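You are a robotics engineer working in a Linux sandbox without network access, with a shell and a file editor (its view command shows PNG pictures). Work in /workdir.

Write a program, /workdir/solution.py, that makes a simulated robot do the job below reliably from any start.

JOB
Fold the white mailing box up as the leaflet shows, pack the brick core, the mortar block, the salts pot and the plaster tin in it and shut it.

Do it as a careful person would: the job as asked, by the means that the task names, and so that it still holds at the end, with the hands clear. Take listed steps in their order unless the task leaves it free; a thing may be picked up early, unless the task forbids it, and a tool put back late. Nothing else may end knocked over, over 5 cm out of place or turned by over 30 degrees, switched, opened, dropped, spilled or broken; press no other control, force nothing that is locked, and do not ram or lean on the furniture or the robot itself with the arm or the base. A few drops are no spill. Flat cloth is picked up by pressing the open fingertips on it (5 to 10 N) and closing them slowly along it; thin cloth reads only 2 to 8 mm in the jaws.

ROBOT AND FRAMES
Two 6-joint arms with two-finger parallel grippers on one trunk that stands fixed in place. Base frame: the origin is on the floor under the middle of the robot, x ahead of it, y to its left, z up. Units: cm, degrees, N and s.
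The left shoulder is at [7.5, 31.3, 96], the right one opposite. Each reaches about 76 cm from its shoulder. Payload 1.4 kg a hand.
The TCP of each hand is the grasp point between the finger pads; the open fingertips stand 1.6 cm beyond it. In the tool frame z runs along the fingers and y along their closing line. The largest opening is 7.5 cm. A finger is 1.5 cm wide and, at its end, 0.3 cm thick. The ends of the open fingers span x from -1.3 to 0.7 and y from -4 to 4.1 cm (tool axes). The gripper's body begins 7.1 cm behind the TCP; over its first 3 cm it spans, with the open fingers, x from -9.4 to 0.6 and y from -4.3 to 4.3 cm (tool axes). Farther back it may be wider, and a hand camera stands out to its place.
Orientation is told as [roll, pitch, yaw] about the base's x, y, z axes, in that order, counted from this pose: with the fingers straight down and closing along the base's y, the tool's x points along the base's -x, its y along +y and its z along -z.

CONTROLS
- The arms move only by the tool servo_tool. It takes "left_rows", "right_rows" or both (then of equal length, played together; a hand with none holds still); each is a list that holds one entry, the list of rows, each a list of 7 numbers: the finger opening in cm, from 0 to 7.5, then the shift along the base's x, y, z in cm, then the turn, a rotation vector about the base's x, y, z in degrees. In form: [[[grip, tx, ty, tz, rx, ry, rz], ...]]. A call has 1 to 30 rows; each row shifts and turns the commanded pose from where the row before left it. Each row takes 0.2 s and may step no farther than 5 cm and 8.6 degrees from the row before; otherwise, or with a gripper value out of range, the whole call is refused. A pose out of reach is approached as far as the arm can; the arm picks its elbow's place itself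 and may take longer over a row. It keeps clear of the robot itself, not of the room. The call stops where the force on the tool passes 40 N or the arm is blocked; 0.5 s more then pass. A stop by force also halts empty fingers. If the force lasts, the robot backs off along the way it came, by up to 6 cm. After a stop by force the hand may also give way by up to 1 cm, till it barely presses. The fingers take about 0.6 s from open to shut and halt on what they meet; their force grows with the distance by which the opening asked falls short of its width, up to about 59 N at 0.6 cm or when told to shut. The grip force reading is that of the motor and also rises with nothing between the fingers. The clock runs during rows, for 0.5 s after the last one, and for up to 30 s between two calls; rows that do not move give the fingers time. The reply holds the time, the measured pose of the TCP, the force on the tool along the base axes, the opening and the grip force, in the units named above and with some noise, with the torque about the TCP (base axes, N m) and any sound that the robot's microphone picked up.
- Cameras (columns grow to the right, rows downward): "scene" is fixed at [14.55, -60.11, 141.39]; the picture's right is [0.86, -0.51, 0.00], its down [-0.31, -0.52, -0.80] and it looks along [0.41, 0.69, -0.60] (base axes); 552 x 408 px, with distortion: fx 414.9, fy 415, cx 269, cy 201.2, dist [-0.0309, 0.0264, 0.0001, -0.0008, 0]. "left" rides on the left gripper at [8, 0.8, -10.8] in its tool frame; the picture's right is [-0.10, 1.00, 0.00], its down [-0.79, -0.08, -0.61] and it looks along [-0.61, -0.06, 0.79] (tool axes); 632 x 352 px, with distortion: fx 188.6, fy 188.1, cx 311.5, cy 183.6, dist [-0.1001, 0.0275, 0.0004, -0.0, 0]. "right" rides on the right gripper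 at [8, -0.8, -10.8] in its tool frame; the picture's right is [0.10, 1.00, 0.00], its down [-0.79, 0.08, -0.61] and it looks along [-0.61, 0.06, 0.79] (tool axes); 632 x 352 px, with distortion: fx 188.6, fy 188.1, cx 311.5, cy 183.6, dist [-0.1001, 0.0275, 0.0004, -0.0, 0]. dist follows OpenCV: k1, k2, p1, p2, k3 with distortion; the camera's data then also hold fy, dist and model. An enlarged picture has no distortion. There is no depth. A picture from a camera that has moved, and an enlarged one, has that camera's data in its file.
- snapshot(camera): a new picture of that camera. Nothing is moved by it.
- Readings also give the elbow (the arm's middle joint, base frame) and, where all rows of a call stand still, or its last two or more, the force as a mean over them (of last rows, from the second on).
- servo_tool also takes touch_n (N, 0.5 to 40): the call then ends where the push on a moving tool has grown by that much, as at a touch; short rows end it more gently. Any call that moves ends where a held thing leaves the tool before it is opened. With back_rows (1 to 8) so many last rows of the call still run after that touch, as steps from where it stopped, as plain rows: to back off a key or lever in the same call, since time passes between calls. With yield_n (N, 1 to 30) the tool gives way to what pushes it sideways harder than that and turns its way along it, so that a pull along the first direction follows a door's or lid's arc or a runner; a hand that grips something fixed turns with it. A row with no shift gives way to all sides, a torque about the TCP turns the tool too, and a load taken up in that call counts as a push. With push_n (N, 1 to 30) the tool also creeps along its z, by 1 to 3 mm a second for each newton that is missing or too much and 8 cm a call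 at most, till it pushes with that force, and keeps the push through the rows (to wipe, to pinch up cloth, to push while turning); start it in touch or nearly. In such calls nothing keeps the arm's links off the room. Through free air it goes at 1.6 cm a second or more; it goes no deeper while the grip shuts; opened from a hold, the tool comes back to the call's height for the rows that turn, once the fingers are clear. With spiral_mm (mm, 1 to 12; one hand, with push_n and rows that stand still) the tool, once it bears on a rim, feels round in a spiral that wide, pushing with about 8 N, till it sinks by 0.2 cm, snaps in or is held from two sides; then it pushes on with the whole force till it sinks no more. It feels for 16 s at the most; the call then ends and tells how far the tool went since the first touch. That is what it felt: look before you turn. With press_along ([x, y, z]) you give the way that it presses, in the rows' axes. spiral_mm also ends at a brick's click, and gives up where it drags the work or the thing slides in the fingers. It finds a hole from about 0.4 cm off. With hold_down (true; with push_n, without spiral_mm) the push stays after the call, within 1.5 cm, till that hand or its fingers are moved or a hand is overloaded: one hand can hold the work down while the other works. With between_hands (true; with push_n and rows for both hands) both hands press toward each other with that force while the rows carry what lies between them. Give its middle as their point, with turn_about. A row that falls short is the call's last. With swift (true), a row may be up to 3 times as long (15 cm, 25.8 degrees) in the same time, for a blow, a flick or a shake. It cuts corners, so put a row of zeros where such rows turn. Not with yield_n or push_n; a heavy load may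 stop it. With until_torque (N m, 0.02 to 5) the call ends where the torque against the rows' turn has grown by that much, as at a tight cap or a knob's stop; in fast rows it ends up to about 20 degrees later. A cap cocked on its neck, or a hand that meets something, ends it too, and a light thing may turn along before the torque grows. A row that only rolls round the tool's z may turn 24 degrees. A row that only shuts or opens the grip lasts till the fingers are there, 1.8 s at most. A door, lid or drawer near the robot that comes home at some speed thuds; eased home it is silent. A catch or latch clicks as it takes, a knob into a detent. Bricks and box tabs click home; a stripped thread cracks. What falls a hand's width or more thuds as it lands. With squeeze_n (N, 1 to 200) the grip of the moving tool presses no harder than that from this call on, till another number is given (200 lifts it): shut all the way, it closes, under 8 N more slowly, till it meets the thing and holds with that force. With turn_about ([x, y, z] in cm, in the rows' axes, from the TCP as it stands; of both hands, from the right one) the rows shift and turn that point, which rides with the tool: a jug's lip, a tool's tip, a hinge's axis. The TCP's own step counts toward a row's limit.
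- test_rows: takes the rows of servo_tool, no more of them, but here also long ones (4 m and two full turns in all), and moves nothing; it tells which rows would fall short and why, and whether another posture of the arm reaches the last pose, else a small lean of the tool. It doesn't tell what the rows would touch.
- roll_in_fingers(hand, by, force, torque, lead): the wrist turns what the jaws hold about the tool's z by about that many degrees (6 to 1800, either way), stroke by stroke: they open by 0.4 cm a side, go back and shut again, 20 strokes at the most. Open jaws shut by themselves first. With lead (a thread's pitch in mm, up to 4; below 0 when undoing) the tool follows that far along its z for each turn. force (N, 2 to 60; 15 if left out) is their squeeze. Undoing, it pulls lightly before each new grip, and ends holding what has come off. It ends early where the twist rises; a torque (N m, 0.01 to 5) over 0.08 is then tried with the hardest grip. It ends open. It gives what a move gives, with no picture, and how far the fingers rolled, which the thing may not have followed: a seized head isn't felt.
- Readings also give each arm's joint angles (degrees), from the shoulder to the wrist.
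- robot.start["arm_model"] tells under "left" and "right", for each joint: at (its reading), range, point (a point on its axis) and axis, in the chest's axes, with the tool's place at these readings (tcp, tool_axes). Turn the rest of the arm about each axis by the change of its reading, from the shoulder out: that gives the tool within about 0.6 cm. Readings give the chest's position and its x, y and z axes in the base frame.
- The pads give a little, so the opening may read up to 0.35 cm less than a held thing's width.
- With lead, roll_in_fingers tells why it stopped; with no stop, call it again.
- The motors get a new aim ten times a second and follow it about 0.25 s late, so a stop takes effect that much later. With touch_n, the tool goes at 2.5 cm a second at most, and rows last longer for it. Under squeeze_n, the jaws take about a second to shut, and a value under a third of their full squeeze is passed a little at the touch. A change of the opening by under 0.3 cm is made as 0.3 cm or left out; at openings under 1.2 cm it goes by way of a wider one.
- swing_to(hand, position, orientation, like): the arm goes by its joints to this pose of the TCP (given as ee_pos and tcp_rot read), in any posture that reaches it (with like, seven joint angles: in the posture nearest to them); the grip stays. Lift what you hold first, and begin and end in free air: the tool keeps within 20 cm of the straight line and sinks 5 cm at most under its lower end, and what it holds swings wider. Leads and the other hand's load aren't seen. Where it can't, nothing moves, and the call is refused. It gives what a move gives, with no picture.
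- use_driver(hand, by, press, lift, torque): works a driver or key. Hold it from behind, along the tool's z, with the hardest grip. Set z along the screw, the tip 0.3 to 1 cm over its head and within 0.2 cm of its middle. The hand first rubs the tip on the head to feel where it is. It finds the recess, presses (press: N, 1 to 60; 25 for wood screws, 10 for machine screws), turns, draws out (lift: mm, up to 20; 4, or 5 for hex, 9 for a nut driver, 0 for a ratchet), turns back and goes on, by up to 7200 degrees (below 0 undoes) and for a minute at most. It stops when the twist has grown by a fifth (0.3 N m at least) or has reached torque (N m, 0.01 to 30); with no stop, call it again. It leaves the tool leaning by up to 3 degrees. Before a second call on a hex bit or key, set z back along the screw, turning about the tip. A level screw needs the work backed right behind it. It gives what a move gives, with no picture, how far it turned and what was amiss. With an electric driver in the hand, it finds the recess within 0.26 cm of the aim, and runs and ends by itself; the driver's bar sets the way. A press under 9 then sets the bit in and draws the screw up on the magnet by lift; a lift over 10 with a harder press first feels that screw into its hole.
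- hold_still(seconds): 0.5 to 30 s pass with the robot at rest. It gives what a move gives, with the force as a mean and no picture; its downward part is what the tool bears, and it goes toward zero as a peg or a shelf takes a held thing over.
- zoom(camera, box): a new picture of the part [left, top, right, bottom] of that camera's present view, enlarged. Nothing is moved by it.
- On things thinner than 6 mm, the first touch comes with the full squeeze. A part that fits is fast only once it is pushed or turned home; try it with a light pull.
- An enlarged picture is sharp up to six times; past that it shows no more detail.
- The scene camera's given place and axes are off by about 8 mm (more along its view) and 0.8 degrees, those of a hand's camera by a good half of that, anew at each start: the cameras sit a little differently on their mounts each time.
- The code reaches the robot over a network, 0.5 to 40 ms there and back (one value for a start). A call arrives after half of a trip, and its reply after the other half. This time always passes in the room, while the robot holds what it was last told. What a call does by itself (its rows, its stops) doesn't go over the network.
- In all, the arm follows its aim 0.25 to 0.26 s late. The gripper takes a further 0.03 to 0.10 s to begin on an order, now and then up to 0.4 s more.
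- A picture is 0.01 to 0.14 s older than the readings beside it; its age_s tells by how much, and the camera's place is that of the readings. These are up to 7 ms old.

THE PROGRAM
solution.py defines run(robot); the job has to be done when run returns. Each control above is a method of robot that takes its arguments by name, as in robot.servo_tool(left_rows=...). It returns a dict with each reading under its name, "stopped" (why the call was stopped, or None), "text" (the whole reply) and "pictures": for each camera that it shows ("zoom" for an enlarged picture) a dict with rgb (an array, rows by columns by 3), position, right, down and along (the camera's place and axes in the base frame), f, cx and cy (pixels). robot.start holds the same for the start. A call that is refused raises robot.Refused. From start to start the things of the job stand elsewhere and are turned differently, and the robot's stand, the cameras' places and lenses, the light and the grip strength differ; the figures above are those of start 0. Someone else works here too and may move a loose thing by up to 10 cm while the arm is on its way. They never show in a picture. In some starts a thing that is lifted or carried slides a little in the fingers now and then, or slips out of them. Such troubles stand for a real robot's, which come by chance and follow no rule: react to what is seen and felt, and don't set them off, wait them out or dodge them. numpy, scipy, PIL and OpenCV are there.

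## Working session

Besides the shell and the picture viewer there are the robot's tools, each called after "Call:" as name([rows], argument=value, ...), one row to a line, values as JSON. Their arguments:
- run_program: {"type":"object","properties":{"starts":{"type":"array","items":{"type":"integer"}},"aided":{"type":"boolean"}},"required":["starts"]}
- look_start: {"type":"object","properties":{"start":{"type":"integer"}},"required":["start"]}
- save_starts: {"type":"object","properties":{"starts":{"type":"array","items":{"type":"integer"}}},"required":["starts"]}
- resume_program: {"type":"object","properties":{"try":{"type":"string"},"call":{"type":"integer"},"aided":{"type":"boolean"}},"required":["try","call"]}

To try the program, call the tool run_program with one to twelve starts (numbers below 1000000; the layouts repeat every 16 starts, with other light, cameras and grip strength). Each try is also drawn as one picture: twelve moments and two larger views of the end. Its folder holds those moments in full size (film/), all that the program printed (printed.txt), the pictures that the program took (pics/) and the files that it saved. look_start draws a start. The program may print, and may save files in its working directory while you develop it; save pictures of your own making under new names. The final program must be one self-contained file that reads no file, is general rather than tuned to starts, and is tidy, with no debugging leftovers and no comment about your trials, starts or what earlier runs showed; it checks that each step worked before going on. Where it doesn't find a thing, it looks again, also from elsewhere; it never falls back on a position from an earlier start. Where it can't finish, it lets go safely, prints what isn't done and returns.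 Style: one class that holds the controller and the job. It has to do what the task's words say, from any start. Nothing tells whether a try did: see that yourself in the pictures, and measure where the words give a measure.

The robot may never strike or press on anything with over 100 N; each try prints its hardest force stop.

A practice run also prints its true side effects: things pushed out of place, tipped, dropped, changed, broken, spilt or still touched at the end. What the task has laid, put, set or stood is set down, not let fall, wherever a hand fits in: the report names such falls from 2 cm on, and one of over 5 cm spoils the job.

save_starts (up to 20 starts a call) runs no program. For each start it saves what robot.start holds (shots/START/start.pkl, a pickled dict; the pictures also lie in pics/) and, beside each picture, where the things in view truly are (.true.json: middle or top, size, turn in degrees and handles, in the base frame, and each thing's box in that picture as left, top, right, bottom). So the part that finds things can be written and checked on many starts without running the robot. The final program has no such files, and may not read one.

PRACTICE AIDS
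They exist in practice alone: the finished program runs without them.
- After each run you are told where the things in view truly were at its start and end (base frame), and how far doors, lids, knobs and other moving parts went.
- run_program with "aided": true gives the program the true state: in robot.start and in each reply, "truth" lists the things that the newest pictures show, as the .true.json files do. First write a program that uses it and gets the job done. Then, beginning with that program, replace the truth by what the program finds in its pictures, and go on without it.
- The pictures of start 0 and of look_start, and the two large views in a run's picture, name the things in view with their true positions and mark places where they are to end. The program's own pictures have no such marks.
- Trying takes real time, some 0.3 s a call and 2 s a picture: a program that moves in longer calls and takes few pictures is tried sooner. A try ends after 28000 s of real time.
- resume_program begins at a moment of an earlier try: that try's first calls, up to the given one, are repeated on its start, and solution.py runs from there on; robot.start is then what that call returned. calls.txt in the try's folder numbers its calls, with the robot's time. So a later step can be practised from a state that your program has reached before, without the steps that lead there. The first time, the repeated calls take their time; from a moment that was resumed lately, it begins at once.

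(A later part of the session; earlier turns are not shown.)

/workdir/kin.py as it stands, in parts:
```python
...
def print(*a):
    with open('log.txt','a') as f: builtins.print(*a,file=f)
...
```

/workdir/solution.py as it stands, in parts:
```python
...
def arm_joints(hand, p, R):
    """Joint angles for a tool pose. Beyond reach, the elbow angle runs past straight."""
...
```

```bash
cd /workdir; for n in 0 18 21 22 23 27 42; do echo "## $n"; grep -E '^X|##' runs/064_start$n/log.txt | sed -E 's/^X +//; s/ slid 0\.[0-3]//; s/ l?r?\{u:[^}]*\}//' | cut -c1-125; done
```

```text
## 0
side- 2.0 r{place:4 slant:23 flip:-0.91}
1 9 6 9.2,0.3,-3.8 11(8.4,-0.8,1.9) 18(8.3,-1.7,1.8) rest 3
not flat 2.4
0 9 6 9.2,2.7,-3.9 14(8.6,1.7,1.0) 3(1.1,1.0,-1.5) rest 3
not flat 2.4
1 7.5 6 7.6,0.0,-5.5 12(6.9,-0.5,0.2) 3(2.3,1.2,-2.8) rest 3
not flat 2.5
1 10.5 6 10.5,0.1,-3.8 14(9.8,-0.4,0.7) 19(9.1,-1.9,1.3) rest 4
not flat 3.2
1 9 11 9.1,0.3,-5.1 12(8.4,-0.4,0.3) 19(7.8,-1.7,0.9) rest 4
not flat 3.5
1 9 2 9.2,0.3,-4.0 15(8.4,-0.5,0.9) 22(8.5,-1.2,0.6) rest 5
not flat 4.3
1 9 6 9.1,0.4,-4.2 15(8.9,0.3,-0.5) 22(8.3,-1.3,0.6) rest 6
not flat 4.6
side+ 2.9 l{place:3.8 slant:18 flip:-0.27}
1 9 6 -9.2,0.6,-3.4 9(-9.7,0.5,0.5) 0(-4.3,0.1,-0.5) rest 0
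0 9 6 -8.9,-0.2,-3.8 9(-9.5,-0.1,-0.1) 18(-10.5,0.9,-0.1) rest 2
   ## c183 stopped stopped in row 8 (left hand): the force on the tool passed its limit at 40 N (the readings are from after 
setback the arm stopped: stopped in row 8 (left hand): the force on the tool passed its limit at 40 N (the readings are from 
front 1.6 r{place:0.082 slant:-19 flip:-0.38}
1 6 6 -0.1,5.9,-3.4 12/19(0.2,6.2,-1.1) 1/-2(0.3,-0.2,-1.0) rest 1/-2
   ## c222 stopped stopped in row 4 (left hand): the force on the tool passed its limit at 40 N (the readings are from after 
setback the arm stopped: stopped in row 4 (left hand): the force on the tool passed its limit at 40 N (the readings are from 
## 18
side+ 1.3 l{place:1.2 slant:12 flip:0.18}
1 9 6 -8.6,0.2,-3.2 10(-9.2,0.8,2.0) 19(-9.6,0.9,1.6) rest 3
not flat 2.7
0 9 6 -8.5,0.5,-3.1 14(-8.7,0.5,0.8) 24(-9.4,1.0,1.1) rest 6
not flat 4.6
1 7.5 6 -7.1,0.3,-3.2 18(-7.1,0.0,0.2) 27(-7.8,0.6,1.1) rest 8
not flat 5.6
1 10.5 6 -10.5,0.3,-3.0 20(-10.4,-0.0,-0.7) 30(-10.3,0.1,-1.0) rest 10
not flat 6.5
1 9 11 -9.0,-0.2,-2.8 23(-8.9,-0.5,-0.5) 31(-9.0,-0.6,-0.9) rest 10
not flat 6.6
1 9 2 -9.0,0.2,-3.9 15(-9.2,-0.1,-0.4) 25(-9.5,0.3,-0.5) rest 9
not flat 6.0
1 9 6 -8.5,0.0,-3.9 21(-8.3,-0.2,-1.2) 30(-8.5,0.3,-0.7) rest 10
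not flat 6.4
side- 1.5 r{place:2.5 slant:19 flip:-0.29}
1 9 6 9.0,0.2,-5.0 11(8.3,-1.6,2.9) 2(1.6,-0.8,2.3) rest 2
   ## c167 stopped stopped in row 8 (right hand): the force on the tool passed its limit at 40 N (the readings are from after
setback the arm stopped: stopped in row 8 (right hand): the force on the tool passed its limit at 40 N (the readings are from
front 0.9 r{place:-2 slant:-16 flip:-0.97}
1 6 6 -0.2,6.1,-4.3 11/18(-0.4,6.3,-0.0) 1/-2(-0.1,0.1,-0.3) rest 1/-2
0 6 6 0.3,5.8,-3.6 11/18(0.3,6.0,0.4) 1/-1(-0.1,0.2,0.2) rest 1/-1
1 5 6 -0.1,5.0,-4.0 11/16(-0.7,5.5,1.8) 0/-1(-0.1,0.1,0.3) rest 0/-1
1 7 6 0.3,6.8,-3.9 10/19(-0.2,7.3,1.2) 1/-2(-0.4,0.6,1.2) rest 1/-2
1 6 11 0.2,5.9,-4.1 11/18(-0.4,6.2,1.1) 1/-1(-0.3,0.1,0.0) rest 1/-1
1 6 2 0.1,6.0,-4.2 10/18(-0.4,6.7,0.7) 1/-2(-0.6,0.4,1.4) rest 1/-2
1 6 6 0.3,5.7,-3.8 11/18(-0.3,6.4,1.1) 1/-1(-0.2,0.1,0.3) rest 1/-1
## 21
side- 4.5 r{place:4 slant:21 flip:-0.54}
1 9 6 9.0,0.1,-4.1 12(8.6,-0.6,1.6) 16(7.9,-1.4,2.1) rest 0
0 9 6 8.7,1.3,-1.8 13(9.4,1.5,1.6) 16(8.8,0.4,2.2) rest 1
1 7.5 6 7.5,0.0,-3.6 12(7.3,-0.5,1.8) 17(6.8,-1.6,3.0) rest 2
not flat 1.4
1 10.5 6 10.8,0.4,-2.9 14(11.0,0.4,1.0) 2(0.9,0.7,-1.4) rest 2 slid 0.4
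not flat 1.5
1 9 11 9.0,0.1,-3.7 12(8.2,-0.8,1.7) 17(8.0,-1.5,1.7) rest 3
not flat 2.8
1 9 2 9.4,0.4,-3.8 14(8.2,-0.8,1.9) 20(8.4,-1.1,1.2) rest 4
not flat 3.2
1 9 6 9.2,0.3,-3.8 13(8.2,-0.5,1.2) 20(8.3,-0.9,0.5) rest 5
   ## c139 stopped stopped in row 8 (right hand): the force on the tool passed its limit at 40 N (the readings are from after
setback the arm stopped: stopped in row 8 (right hand): the force on the tool passed its limit at 40 N (the readings are from
side+ 37.8 l{place:3.9 slant:35 flip:-0.82}
front 4.4 r{place:0.85 slant:-31 flip:-0.84}
1 6 6 0.2,5.5,-3.9 10/15(-0.7,6.0,0.6) 1/-1(1.1,0.0,-2.2) rest 1/-1
0 6 6 1.7,5.5,-4.9 9/14(-0.3,6.2,1.1) 1/-1(-0.5,0.0,-0.3) rest 1/-1
1 5 6 0.4,4.8,-4.2 11/15(-0.8,5.1,0.6) 0/-1(-0.8,0.4,0.8) rest 0/-1
1 7 6 -0.4,6.9,-3.9 9/17(-1.7,7.2,0.9) 1/-1(0.6,1.0,-2.6) rest 1/-1
1 6 11 -0.2,5.9,-4.2 8/16(-1.7,6.6,1.2) 1/-1(-0.4,-0.0,-0.3) rest 1/-1
   ## c225 stopped stopped in row 11 (right hand): the force on the tool passed its limit at 40 N (the readings are from afte
setback the arm stopped: stopped in row 11 (right hand): the force on the tool passed its limit at 40 N (the readings are fro
## 22
side- 3.6 r{place:2.9 slant:9.9 flip:-1}
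1 9 6 8.8,0.4,-2.1 12(8.7,-0.2,3.6) 22(9.0,-0.1,1.3) rest 5
not flat 4.3
0 9 6 7.6,-0.2,0.2 20(9.2,0.1,2.0) 26(8.6,-0.5,1.6) rest 8
not flat 5.7
1 7.5 6 7.4,-0.1,-1.5 24(7.9,0.0,2.0) 38(7.5,-0.1,0.8) rest 14
not flat 7.7
1 10.5 6 10.0,0.1,-1.2 31(10.4,0.5,1.2) 44(10.0,0.6,-1.6) rest 18
not flat 8.5
1 9 11 9.4,0.4,-1.5 32(10.4,0.8,0.6) 53(9.0,0.8,-1.1) rest 26
not flat 13.9
1 9 2 8.9,0.0,-2.8 34(9.2,0.4,-1.3) 50(8.2,0.6,-3.6) rest 20
not flat 10.8
1 9 6 8.6,0.4,-1.8 41(9.3,1.1,-0.3) 57(7.7,1.0,-2.2) rest 24
not flat 10.8
side+ 4.6 l{place:4 slant:35 flip:1}
1 9 6 -8.9,-0.0,-3.0 6(-10.2,0.7,2.5) 0(-5.5,0.6,0.6) rest 0
0 9 6 -8.7,0.6,-3.7 9(-9.4,0.6,1.1) 0(-7.4,0.3,-0.0) rest 0 slid 0.5
1 7.5 6 -7.0,0.1,-4.1 10(-8.0,0.7,1.3) 0(-2.6,1.8,2.1) rest 0
   ## c196 stopped stopped in row 1 (left hand): the arm was blocked (hand on something outside); the commanded pose is now t
setback the arm stopped: stopped in row 1 (left hand): the arm was blocked (hand on something outside); the commanded pose is
front 2.4 r{place:-0.34 slant:-34 flip:-0.92}
1 6 6 0.6,5.9,-4.0 10/17(0.4,6.2,-0.1) 2/-2(1.8,0.2,-4.8) rest 2/-2
not flat 1.9
0 6 6 1.5,5.9,-4.8 13/14(0.0,6.3,0.6) 23/28(0.4,6.2,-1.9) rest 4/-2
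not flat 3.9
1 5 6 0.5,4.9,-3.8 16/10(0.1,5.3,0.3) 26/23(0.1,5.5,-1.0) rest 5/-1
not flat 4.8
1 7 6 -0.2,7.0,-3.4 15/10(-0.0,7.1,-0.7) 23/27(-0.4,7.1,-2.4) rest 5/-1
not flat 4.7
1 6 11 0.3,5.8,-3.4 18/12(0.4,6.1,-0.1) 26/27(0.2,6.1,-1.4) rest 6/-0
not flat 5.2
1 6 2 0.0,6.0,-3.0 16/9(0.6,6.6,-0.1) 25/24(0.8,6.2,-1.9) rest 5/-2
not flat 4.9
1 6 6 0.1,5.9,-3.4 16/9(-0.3,6.4,0.5) 25/24(0.1,6.3,-1.5) rest 6/-1
not flat 5.1
## 23
side- 4.7 r{place:2.7 slant:7.9 flip:1}
1 9 6 9.1,-0.0,-2.3 17(9.7,0.1,2.6) 32(9.5,0.3,0.2) rest 11
not flat 6.6
0 9 6 7.8,0.6,-3.2 24(8.4,0.9,0.6) 36(8.1,0.8,0.1) rest 14
not flat 7.2
1 7.5 6 7.6,0.1,-2.1 23(8.2,0.6,0.5) 35(8.2,0.5,-0.6) rest 12
not flat 7.2
1 10.5 6 10.6,0.0,-2.3 27(10.9,0.7,-0.6) 42(10.3,0.7,-2.9) rest 17
not flat 8.0
1 9 11 9.2,0.2,-0.5 27(9.9,0.8,1.6) 64(7.6,1.3,-2.7) rest 35
not flat 22.8
1 9 2 9.0,-0.0,-3.0 23(9.6,0.6,-2.2) 37(8.8,0.5,-3.8) rest 22
not flat 12.1
1 9 6 9.0,0.0,-1.4 28(9.9,1.1,-2.5) 45(8.7,1.1,-4.0) rest 21
not flat 11.7
side+ 3.2 r{place:-4 slant:-30 flip:-0.45}
1 9 6 -8.9,0.6,-4.0 8(-9.4,0.3,0.4) 17(-10.4,-0.7,0.7) rest 2
not flat 1.4
0 9 6 -8.7,0.3,-4.5 11(-9.4,-0.2,0.2) 2(-3.2,0.2,-1.0) rest 2
not flat 1.4
1 7.5 6 -7.3,-0.1,-4.3 12(-7.7,-0.3,0.4) 22(-8.9,-1.2,1.3) rest 5
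not flat 4.0
   ## c197 stopped stopped in row 1 (right hand): the arm was blocked (hand on something outside); the commanded pose is now 
setback the arm stopped: stopped in row 1 (right hand): the arm was blocked (hand on something outside); the commanded pose i
front 0.7 r{place:0.65 slant:-5.1 flip:-0.14}
1 6 6 -0.0,6.0,-3.5 11/18(-0.0,6.1,0.8) 1/-1(-0.1,0.2,0.7) rest 1/-1
0 6 6 0.7,5.5,-3.5 12/18(0.8,5.8,1.0) 1/-1(-0.1,0.2,1.3) rest 1/-1
1 5 6 0.1,5.1,-3.6 12/17(0.0,5.3,2.2) 1/-1(-0.1,0.3,2.0) rest 1/-1
1 7 6 0.1,7.2,-3.5 11/21(0.5,7.3,0.3) 1/-2(-0.2,0.4,2.0) rest 1/-2
1 6 11 -0.0,5.8,-3.8 12/18(0.0,5.8,1.9) 1/-1(0.0,0.3,1.5) rest 1/-1
not flat 0.9
1 6 2 0.1,6.1,-3.7 12/19(0.4,6.4,1.3) 1/-1(-0.2,0.7,2.8) rest 1/-1
1 6 6 0.3,5.6,-3.6 12/18(0.5,5.9,1.4) 1/-1(-0.1,0.3,1.0) rest 1/-1
## 27
side- 3.8 l{place:-0.25 slant:-17 flip:0.9}
1 9 6 9.2,-0.4,-3.7 11(8.7,0.7,2.7) -0(0.9,-0.6,1.2) rest -0 slid 0.4
0 9 6 9.7,-1.3,-3.1 13(9.6,-0.8,1.4) 26(9.6,-0.6,0.3) rest 7
not flat 5.4
1 7.5 6 7.7,-0.5,-4.1 20(7.4,0.3,1.4) 32(7.2,0.5,0.6) rest 11
not flat 7.3
1 10.5 6 10.5,-0.3,-1.9 24(10.5,-0.7,0.2) 37(10.2,-0.8,-2.0) rest 14
not flat 7.5
1 9 11 9.2,-0.5,-3.2 24(9.1,-0.8,-0.5) 35(8.1,0.3,0.2) rest 12
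not flat 8.8
1 9 2 9.1,-0.3,-3.9 18(8.6,-0.0,0.3) 28(8.2,0.4,-0.5) rest 12
not flat 7.6
1 9 6 9.1,-0.2,-5.0 24(8.8,0.4,0.1) 36(8.4,0.7,-1.0) rest 13
not flat 7.7
side+ 2.9 r{place:-3.2 slant:-28 flip:-1}
1 9 6 -9.0,0.0,-1.8 9(-9.6,-0.0,1.9) 17(-10.3,-0.8,1.8) rest 1
0 9 6 -8.6,-1.3,-2.3 11(-9.3,-2.0,1.8) 17(-9.6,-1.8,1.2) rest 1
not flat 1.1
1 7.5 6 -7.5,-0.1,-2.3 11(-8.3,-0.6,2.0) 19(-9.6,-2.0,2.9) rest 3
not flat 2.9
1 10.5 6 -10.6,-0.6,-2.1 13(-11.2,0.1,-0.3) 20(-12.1,-1.5,0.8) rest 4
   ## c211 stopped stopped in row 8 (right hand): the force on the tool passed its limit at 40 N (the readings are from after
setback the arm stopped: stopped in row 8 (right hand): the force on the tool passed its limit at 40 N (the readings are from
front 2.9 r{place:-2 slant:-17 flip:0.71}
   ## c235 far as the arm can: row 5 (row 5: the arm would meet the other arm; short by 0.4 cm and 3.0 degrees)
   ## c238 far as the arm can: row 7 (row 7: the arm would meet the other arm; short by 1.8 cm and 0.0 degrees)
setback the arm stopped: out of reach
## 42
side+ 4.7 r{place:3.9 slant:35 flip:0.59}
   ## c39 r as the arm can: row 14 (row 14: the arm would meet the other arm; short by 0.7 cm and 1.0 degrees)
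setback the arm stopped: out of reach
side- 2.7 r{place:-3.4 slant:-34 flip:-0.24}
1 9 6 9.0,-0.1,-4.0 7(9.5,0.2,0.9) 13(10.2,1.5,1.4) rest -0
0 9 6 8.7,0.5,-3.3 8(9.3,1.0,1.7) 15(10.0,1.8,1.8) rest 0
1 7.5 6 7.0,-0.3,-4.0 9(7.9,1.1,2.2) 17(8.6,1.8,2.1) rest 2
not flat 1.2
1 10.5 6 10.4,0.1,-2.3 10(12.2,0.4,1.5) 17(12.6,1.4,1.0) rest 2
   ## c96 stopped stopped in row 8 (right hand): the force on the tool passed its limit at 40 N (the readings are from after 
setback the arm stopped: stopped in row 8 (right hand): the force on the tool passed its limit at 40 N (the readings are from
front 4.3 l{place:-1.2 slant:9.9 flip:1}
1 6 6 0.2,5.8,-2.7 12/18(-0.0,5.8,-0.6) 1/-2(0.2,0.4,0.9) rest 1/-2
0 6 6 0.2,5.9,-2.6 11/18(0.1,6.0,0.5) 1/-2(0.1,0.4,0.6) rest 1/-2
1 5 6 0.1,4.9,-2.7 12/17(0.0,5.3,0.8) 1/-1(0.0,0.1,0.2) rest 1/-1
1 7 6 0.1,6.8,-2.7 11/19(0.1,7.0,-0.1) 1/-2(0.3,0.0,-0.7) rest 1/-2
1 6 11 -0.3,5.7,-3.8 11/17(-0.3,5.9,-0.2) 1/-1(0.1,0.1,-0.3) rest 1/-1
1 6 2 -0.0,6.0,-2.2 11/19(-0.2,6.2,-0.2) 1/-1(-0.2,-0.4,-1.0) rest 1/-1
1 6 6 0.3,5.7,-2.7 11/18(0.1,6.0,-0.6) 1/-1(0.2,0.1,0.2) rest 1/-1
```

```bash
cd /workdir && sed -n '2,9p' runs/064_start42/log.txt | cut -c1-220; echo; grep -n -A7 '^X front' runs/064_start27/log.txt | cut -c1-220; echo; grep -n -A5 '^X front' runs/064_start0/log.txt | cut -c1-200;  sed -n '36,41p' runs/064_start42/calls.txt | cut -c1-200; sed -n '219,224p' runs/064_start0/calls.txt | cut -c1-300; ls runs/064_start0
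```

```text
== 1 call 35 t=55 cpu=4
X side+ 4.7 r{place:3.9 slant:35 flip:0.59} l{u:-0.52 v:-3.5 heading:-124 lean:-29 effort:0.86}
   . c38 l z-0.0 0.2 -0.2 0.2 F 2.5 0.5 -21.5 g 5.88 | at=47.0,10.7,148/0
   ## c39 r as the arm can: row 14 (row 14: the arm would meet the other arm; short by 0.7 cm and 1.0 degrees)
X setback the arm stopped: out of reach
 c46 check 586/615  @ 45.7 12.3 150.4
X side- 2.7 r{place:-3.4 slant:-34 flip:-0.24} l{u:5.5 v:-1.2 heading:-79 lean:-22 effort:0.93}
   . c50 l z0.1 0.3 -0.2 0.1 F -2.4 0.9 -23.2 g 5.85 | at=45.8,12.2,150/0

31:X front 2.9 r{place:-2 slant:-17 flip:0.71} l{u:2 v:1.3 heading:-122 lean:-37 effort:1}
32-   . c222 l z-0.0 0.1 0.1 0.2 F 1.0 -1.7 -23.4 g 6.01 | s+=4 at=45.2,5.3,-26/0
33-   ## c235 far as the arm can: row 5 (row 5: the arm would meet the other arm; short by 0.4 cm and 3.0 degrees)
34-   ## c238 far as the arm can: row 7 (row 7: the arm would meet the other arm; short by 1.8 cm and 0.0 degrees)
35-X setback the arm stopped: out of reach
36- c242 check 386/392  @ 43.2 6.6 -26.7
37-== end call 242 t=313 cpu=15 s-=8 be+=1 fe+=1 s+=4 at=44.5,7.0,-26/0

28:X front 1.6 r{place:0.082 slant:-19 flip:-0.38} l{u:0.55 v:2.9 heading:-101 lean:-41 effort:0.99}
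29-   . c195 l z-0.0 0.0 0.1 0.1 F 0.8 -2.3 -21.5 g 5.99 | s+=2 at=46.8,8.2,17/0
30-X  1 6 6 -0.1,5.9,-3.4 12/19(0.2,6.2,-1.1) 1/-2(0.3,-0.2,-1.0) rest 1/-2 slid 0.0
31-   ## c222 stopped stopped in row 4 (left hand): the force on the tool passed its limit at 40 N (the readings are from after the stop); the commanded pose is now the measured one
32-X setback the arm stopped: stopped in row 4 (left hand): the force on the tool passed its limit at 40 N (the readings are from after the stop); the commanded pose is now the measured one
33- c229 check 424/430  @ 46.0 8.8 17.6
36 62.1 s servo_tool
37 62.1 s snapshot
38 65.1 s servo_tool
39 69.0 s servo_tool
40 70.9 s servo_tool
41 71.6 s swing_to
219 287.7 s servo_tool
220 288.8 s servo_tool
221 290.5 s servo_tool
222 291.8 s servo_tool
223 293.7 s servo_tool
224 294.4 s swing_to
calls.txt
film
film.png
log.txt
looks.pkl
pics
printed.txt
rec.pkl
solution.py
state1.pkl
state2.pkl
```

```bash
cd /workdir && cat > gapchk.py <<'E'
import sys,pickle,numpy as np,importlib.util
sp=importlib.util.spec_from_file_location('sol','/workdir/solution.py'); S=importlib.util.module_from_spec(sp); sys.modules['sol']=S; sp.loader.exec_module(S)
def load(f):
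    out=[]
    with open(f,'rb') as h:
        while True:
            try: out.append(pickle.load(h))
            except EOFError: return out
if __name__=='__main__':
    run=sys.argv[1]; R=load(f'runs/{run}/rec.pkl')
    for r in R:
        if int(sys.argv[2])<=r['call']<=int(sys.argv[3]):
            print(r['call'],*[(h[0],np.round(v[0],1).tolist(),np.round(v[3],0).tolist(),np.round(S.arm_joints(h,v[0],v[1])).tolist()) for h,v in r['hands'].items()])
E
python3 gapchk.py 064_start42 34 46; python3 gapchk.py 064_start27 228 245; python3 gapchk.py 064_start0 218 226
```

```text
36 ('l', [50.3, 15.1, 83.4], [0.0, -0.0, -0.0], [-13.0, 59.0, 51.0, 82.0, -27.0, 114.0]) ('r', [27.9, -39.1, 100.2], [0.0, 0.0, -1.0], [-19.0, 1.0, 98.0, 80.0, -0.0, -19.0])
38 ('l', [49.7, 14.3, 76.2], [-2.0, 1.0, -22.0], [-15.0, 61.0, 62.0, 67.0, -27.0, 112.0]) ('r', [27.9, -39.1, 100.2], [0.0, 0.0, -1.0], [-19.0, 1.0, 98.0, 80.0, -0.0, -19.0])
43 ('l', [47.1, 17.9, 76.4], [0.0, 0.0, -0.0], [-13.0, 61.0, 62.0, 75.0, -22.0, 115.0]) ('r', [36.2, 6.5, 88.0], [-0.0, -0.0, 0.0], [53.0, 30.0, 92.0, 28.0, -7.0, -2.0])
228 ('l', [47.1, 6.3, 76.1], [0.0, -2.0, -23.0], [-22.0, 62.0, 62.0, 63.0, -36.0, 102.0]) ('r', [33.7, -10.1, 76.5], [-0.0, -0.0, -0.0], [50.0, 28.0, 132.0, 10.0, -15.0, -104.0])
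229 ('l', [47.1, 6.3, 76.1], [0.0, -2.0, -23.0], [-22.0, 62.0, 62.0, 63.0, -36.0, 102.0]) ('r', [33.9, -10.0, 76.6], [-1.0, -0.0, 2.0], [50.0, 28.0, 132.0, 10.0, -14.0, -104.0])
230 ('l', [47.1, 6.3, 76.1], [0.0, -2.0, -23.0], [-22.0, 62.0, 62.0, 63.0, -36.0, 102.0]) ('r', [33.7, -9.7, 76.2], [2.0, 0.0, -7.0], [50.0, 28.0, 132.0, 9.0, -14.0, -104.0])
231 ('l', [47.1, 6.3, 76.1], [0.0, -2.0, -23.0], [-22.0, 62.0, 62.0, 63.0, -36.0, 102.0]) ('r', [33.7, -9.9, 76.3], [4.0, 4.0, -8.0], [50.0, 28.0, 132.0, 9.0, -15.0, -104.0])
232 ('l', [47.1, 6.3, 76.1], [0.0, -2.0, -23.0], [-22.0, 62.0, 62.0, 63.0, -36.0, 102.0]) ('r', [33.9, -9.5, 76.3], [6.0, 6.0, -8.0], [51.0, 29.0, 131.0, 11.0, -15.0, -104.0])
233 ('l', [47.1, 6.3, 76.1], [0.0, -2.0, -23.0], [-22.0, 62.0, 62.0, 63.0, -36.0, 102.0]) ('r', [33.9, -9.3, 76.2], [3.0, 5.0, -8.0], [51.0, 29.0, 131.0, 11.0, -15.0, -104.0])
234 ('l', [47.1, 6.3, 76.1], [0.0, -2.0, -23.0], [-22.0, 62.0, 62.0, 63.0, -36.0, 102.0]) ('r', [34.9, -6.0, 79.2], [1.0, 1.0, -3.0], [54.0, 38.0, 104.0, 45.0, -18.0, -102.0])
239 ('l', [46.0, 9.2, 76.2], [0.0, 0.0, -0.0], [-21.0, 61.0, 63.0, 68.0, -31.0, 106.0]) ('r', [35.0, -3.4, 84.5], [-0.0, 0.0, 0.0], [56.0, 45.0, 80.0, 73.0, -17.0, -100.0])
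218 ('l', [45.8, 12.9, 76.0], [1.0, -2.0, -21.0], [-14.0, 48.0, 92.0, 38.0, -40.0, 87.0]) ('r', [50.8, -8.5, 76.0], [1.0, 0.0, -5.0], [24.0, 54.0, 77.0, 30.0, 4.0, 8.0])
219 ('l', [45.8, 12.9, 76.0], [1.0, -2.0, -21.0], [-14.0, 48.0, 92.0, 38.0, -40.0, 87.0]) ('r', [50.6, -8.2, 76.0], [-1.0, 3.0, -5.0], [24.0, 54.0, 77.0, 29.0, 4.0, 8.0])
220 ('l', [45.8, 12.9, 76.0], [1.0, -2.0, -21.0], [-14.0, 48.0, 92.0, 38.0, -40.0, 87.0]) ('r', [50.4, -7.7, 76.0], [-1.0, 5.0, -3.0], [25.0, 54.0, 77.0, 29.0, 4.0, 8.0])
221 ('l', [45.8, 12.9, 76.0], [1.0, -2.0, -21.0], [-14.0, 48.0, 92.0, 38.0, -40.0, 87.0]) ('r', [49.8, -6.5, 79.1], [-2.0, 6.0, 0.0], [33.0, 55.0, 67.0, 42.0, -17.0, 10.0])
226 ('l', [45.1, 15.7, 82.0], [-0.0, 0.0, 0.0], [-10.0, 41.0, 88.0, 54.0, -40.0, 92.0]) ('r', [47.8, -4.5, 86.7], [-0.0, -0.0, 0.0], [38.0, 52.0, 56.0, 60.0, -23.0, 14.0])
```

```bash
cd /workdir && for r in runs/060_* runs/063_*; do if grep -q 'try raise_front' $r/log.txt; then echo "## $r"; awk '/try raise_front/{n++} n==1' $r/log.txt | sed -n '2,14p' | grep -E 'plan|front=|top=' | sed -E 's/ l?r?\{u:[^}]*\}//' | cut -c1-120 | head -5; fi; done
```

```text
## runs/060_start13
 c403 plan 4.5 r{place:-1.6 slant:-35.0 flip:-0.5}
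   . c418 r z5.5 -0.6 -0.1 -0.2 F 1.7 6.3 -1.6 g 3.99 | front=20 inner=13 top=14
   . c419 r z7.0 -0.6 -0.0 -0.0 F 1.3 5.1 -2.3 g 3.98 | front=32
   . c421 r | front=12 inner=0 top=-1
 c425 check 411/480 front=12 top=-1 inner=-0 @ 42.4 6.0 -11.5
## runs/060_start18
 c411 plan 3.5 r{place:-1.0 slant:-32.2 flip:-0.8}
   . c426 r z5.3 -0.5 0.0 -0.2 F 0.8 5.9 -2.3 g 4.06 | front=20 inner=13 top=14
   . c427 r z6.8 -0.5 0.1 -0.1 F 1.1 5.0 -2.2 g 4.06 | front=32
   . c429 r | front=12 inner=0 top=-1
 c433 check 453/522 front=12 top=0 inner=0 @ 40.5 -6.6 22.1
## runs/060_start19
 c502 plan 3.2 r{place:-1.1 slant:-25.8 flip:0.4}
   . c519 r z5.6 -0.4 -0.1 -0.1 F 1.3 6.1 -0.5 g 4.16 | front=20 inner=13 top=14
   . c520 r z5.9 -0.0 2.8 -1.1 F -4.8 -3.5 7.9 g 4.09 | front=3 inner=-1 top=-2
 c526 check 487/516 front=3 top=-1 inner=-1 @ 45.8 0.2 -30.2
## runs/060_start25
 c490 plan 3.0 r{place:-1.5 slant:-34.0 flip:-0.6}
 c511 check 614/679 front=0 top=0 inner=0 @ 43.0 -3.3 40.4
## runs/060_start26
 c395 plan 4.8 l{place:0.4 slant:10.9 flip:0.9}
   . c411 l z5.2 0.3 0.0 -0.2 F -0.2 6.4 0.2 g 3.96 | front=22 inner=12 top=13
   . c412 l z5.9 0.2 -0.6 -0.8 F 0.8 9.0 11.5 g 3.91 | front=5 inner=-1 top=-1
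## runs/060_start30
 c422 plan 2.9 r{place:1.8 slant:-7.2 flip:-1.0}
   . c434 r z5.4 -0.4 0.4 -0.0 F 0.7 5.4 -1.6 g 3.9 | front=23 inner=12 top=13 at=44.3,0.7,15/0
   . c435 r z6.8 -0.4 0.4 0.0 F 0.5 4.6 -2.3 g 3.9 | front=34
   . c437 r | front=13 inner=-1 top=-1
 c441 check 373/431 front=13 top=-1 inner=0 @ 43.9 0.6 14.6
## runs/060_start31
 c517 plan 2.8 r{place:-1.3 slant:-35.0 flip:-0.3}
   . c533 r z5.4 -0.6 0.0 -0.2 F 0.1 6.4 0.7 g 4.05 | front=21 inner=12 top=13
   . c534 r z6.4 -0.6 -0.3 -0.5 F -0.1 6.3 -1.5 g 4.05 | front=30
   . c536 r | front=11 inner=0 top=-1
 c540 check 458/515 front=11 top=-0 inner=-0 @ 37.8 -5.8 19.6
## runs/060_start8
 c632 plan 2.4 r{place:-1.9 slant:-35.0 flip:-0.0}
   . c646 r z5.1 -1.0 -0.1 -0.6 F 1.3 5.9 -1.3 g 4.15 | front=20 inner=12 top=13 at=41.7,-3.2,8/0
   . c647 r z6.5 -1.0 -0.2 -0.5 F 1.6 5.2 -2.1 g 4.15 | front=31
   . c649 r | front=12 inner=0 top=-1
 c653 check 537/594 front=11 top=-0 inner=-0 @ 41.6 -3.1 8.3
## runs/063_start17
 c412 plan 4.3 r{place:-1.7 slant:-26 flip:-0.27 effort:0.96}
   . c428 r z4.7 -0.5 0.8 -0.6 F 1.1 6.5 -3.6 g 4.01 | front=8 inner=15 top=36 at=47.8,-4.5,30/0
   . c429 r z5.2 -0.2 2.4 -1.6 F 0.1 2.8 -2.5 g 3.97 | front=2 inner=13 top=75
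   . c431 r | inner=0 top=43
 c435 check 523/577 front=0 top=44 inner=1 @ 47.4 -3.9 30.6
## runs/063_start20
 c405 plan 4.1 r{place:0.5 slant:-5.6 flip:-0.72 effort:0.99}
   . c419 r z4.8 0.9 5.3 -0.6 F -0.2 1.1 -2.1 g 3.91 | inner=-2 top=8
 c426 check 527/612 front=0 top=8 inner=-1 @ 38.9 1.5 -15.8
## runs/063_start28
 c467 plan 46.0 l{place:1.9 slant:35 flip:-0.16 effort:0.95}
 c467 plan 0.1
## runs/063_start40
 c408 plan 4.1 r{place:-1.8 slant:-35 flip:-0.84 effort:0.93}
   . c425 r z4.9 -1.0 -0.0 -0.7 F 1.4 7.6 -2.0 g 3.96 | front=12 inner=14 top=24 at=43.9,-3.1,1/0
   . c426 r z5.6 0.5 4.2 -1.4 F -0.6 0.3 0.7 g 3.88 | front=0 inner=-1 top=12
 c432 check 502/605 front=0 top=12 inner=-1 @ 43.8 -2.6 2.4
```

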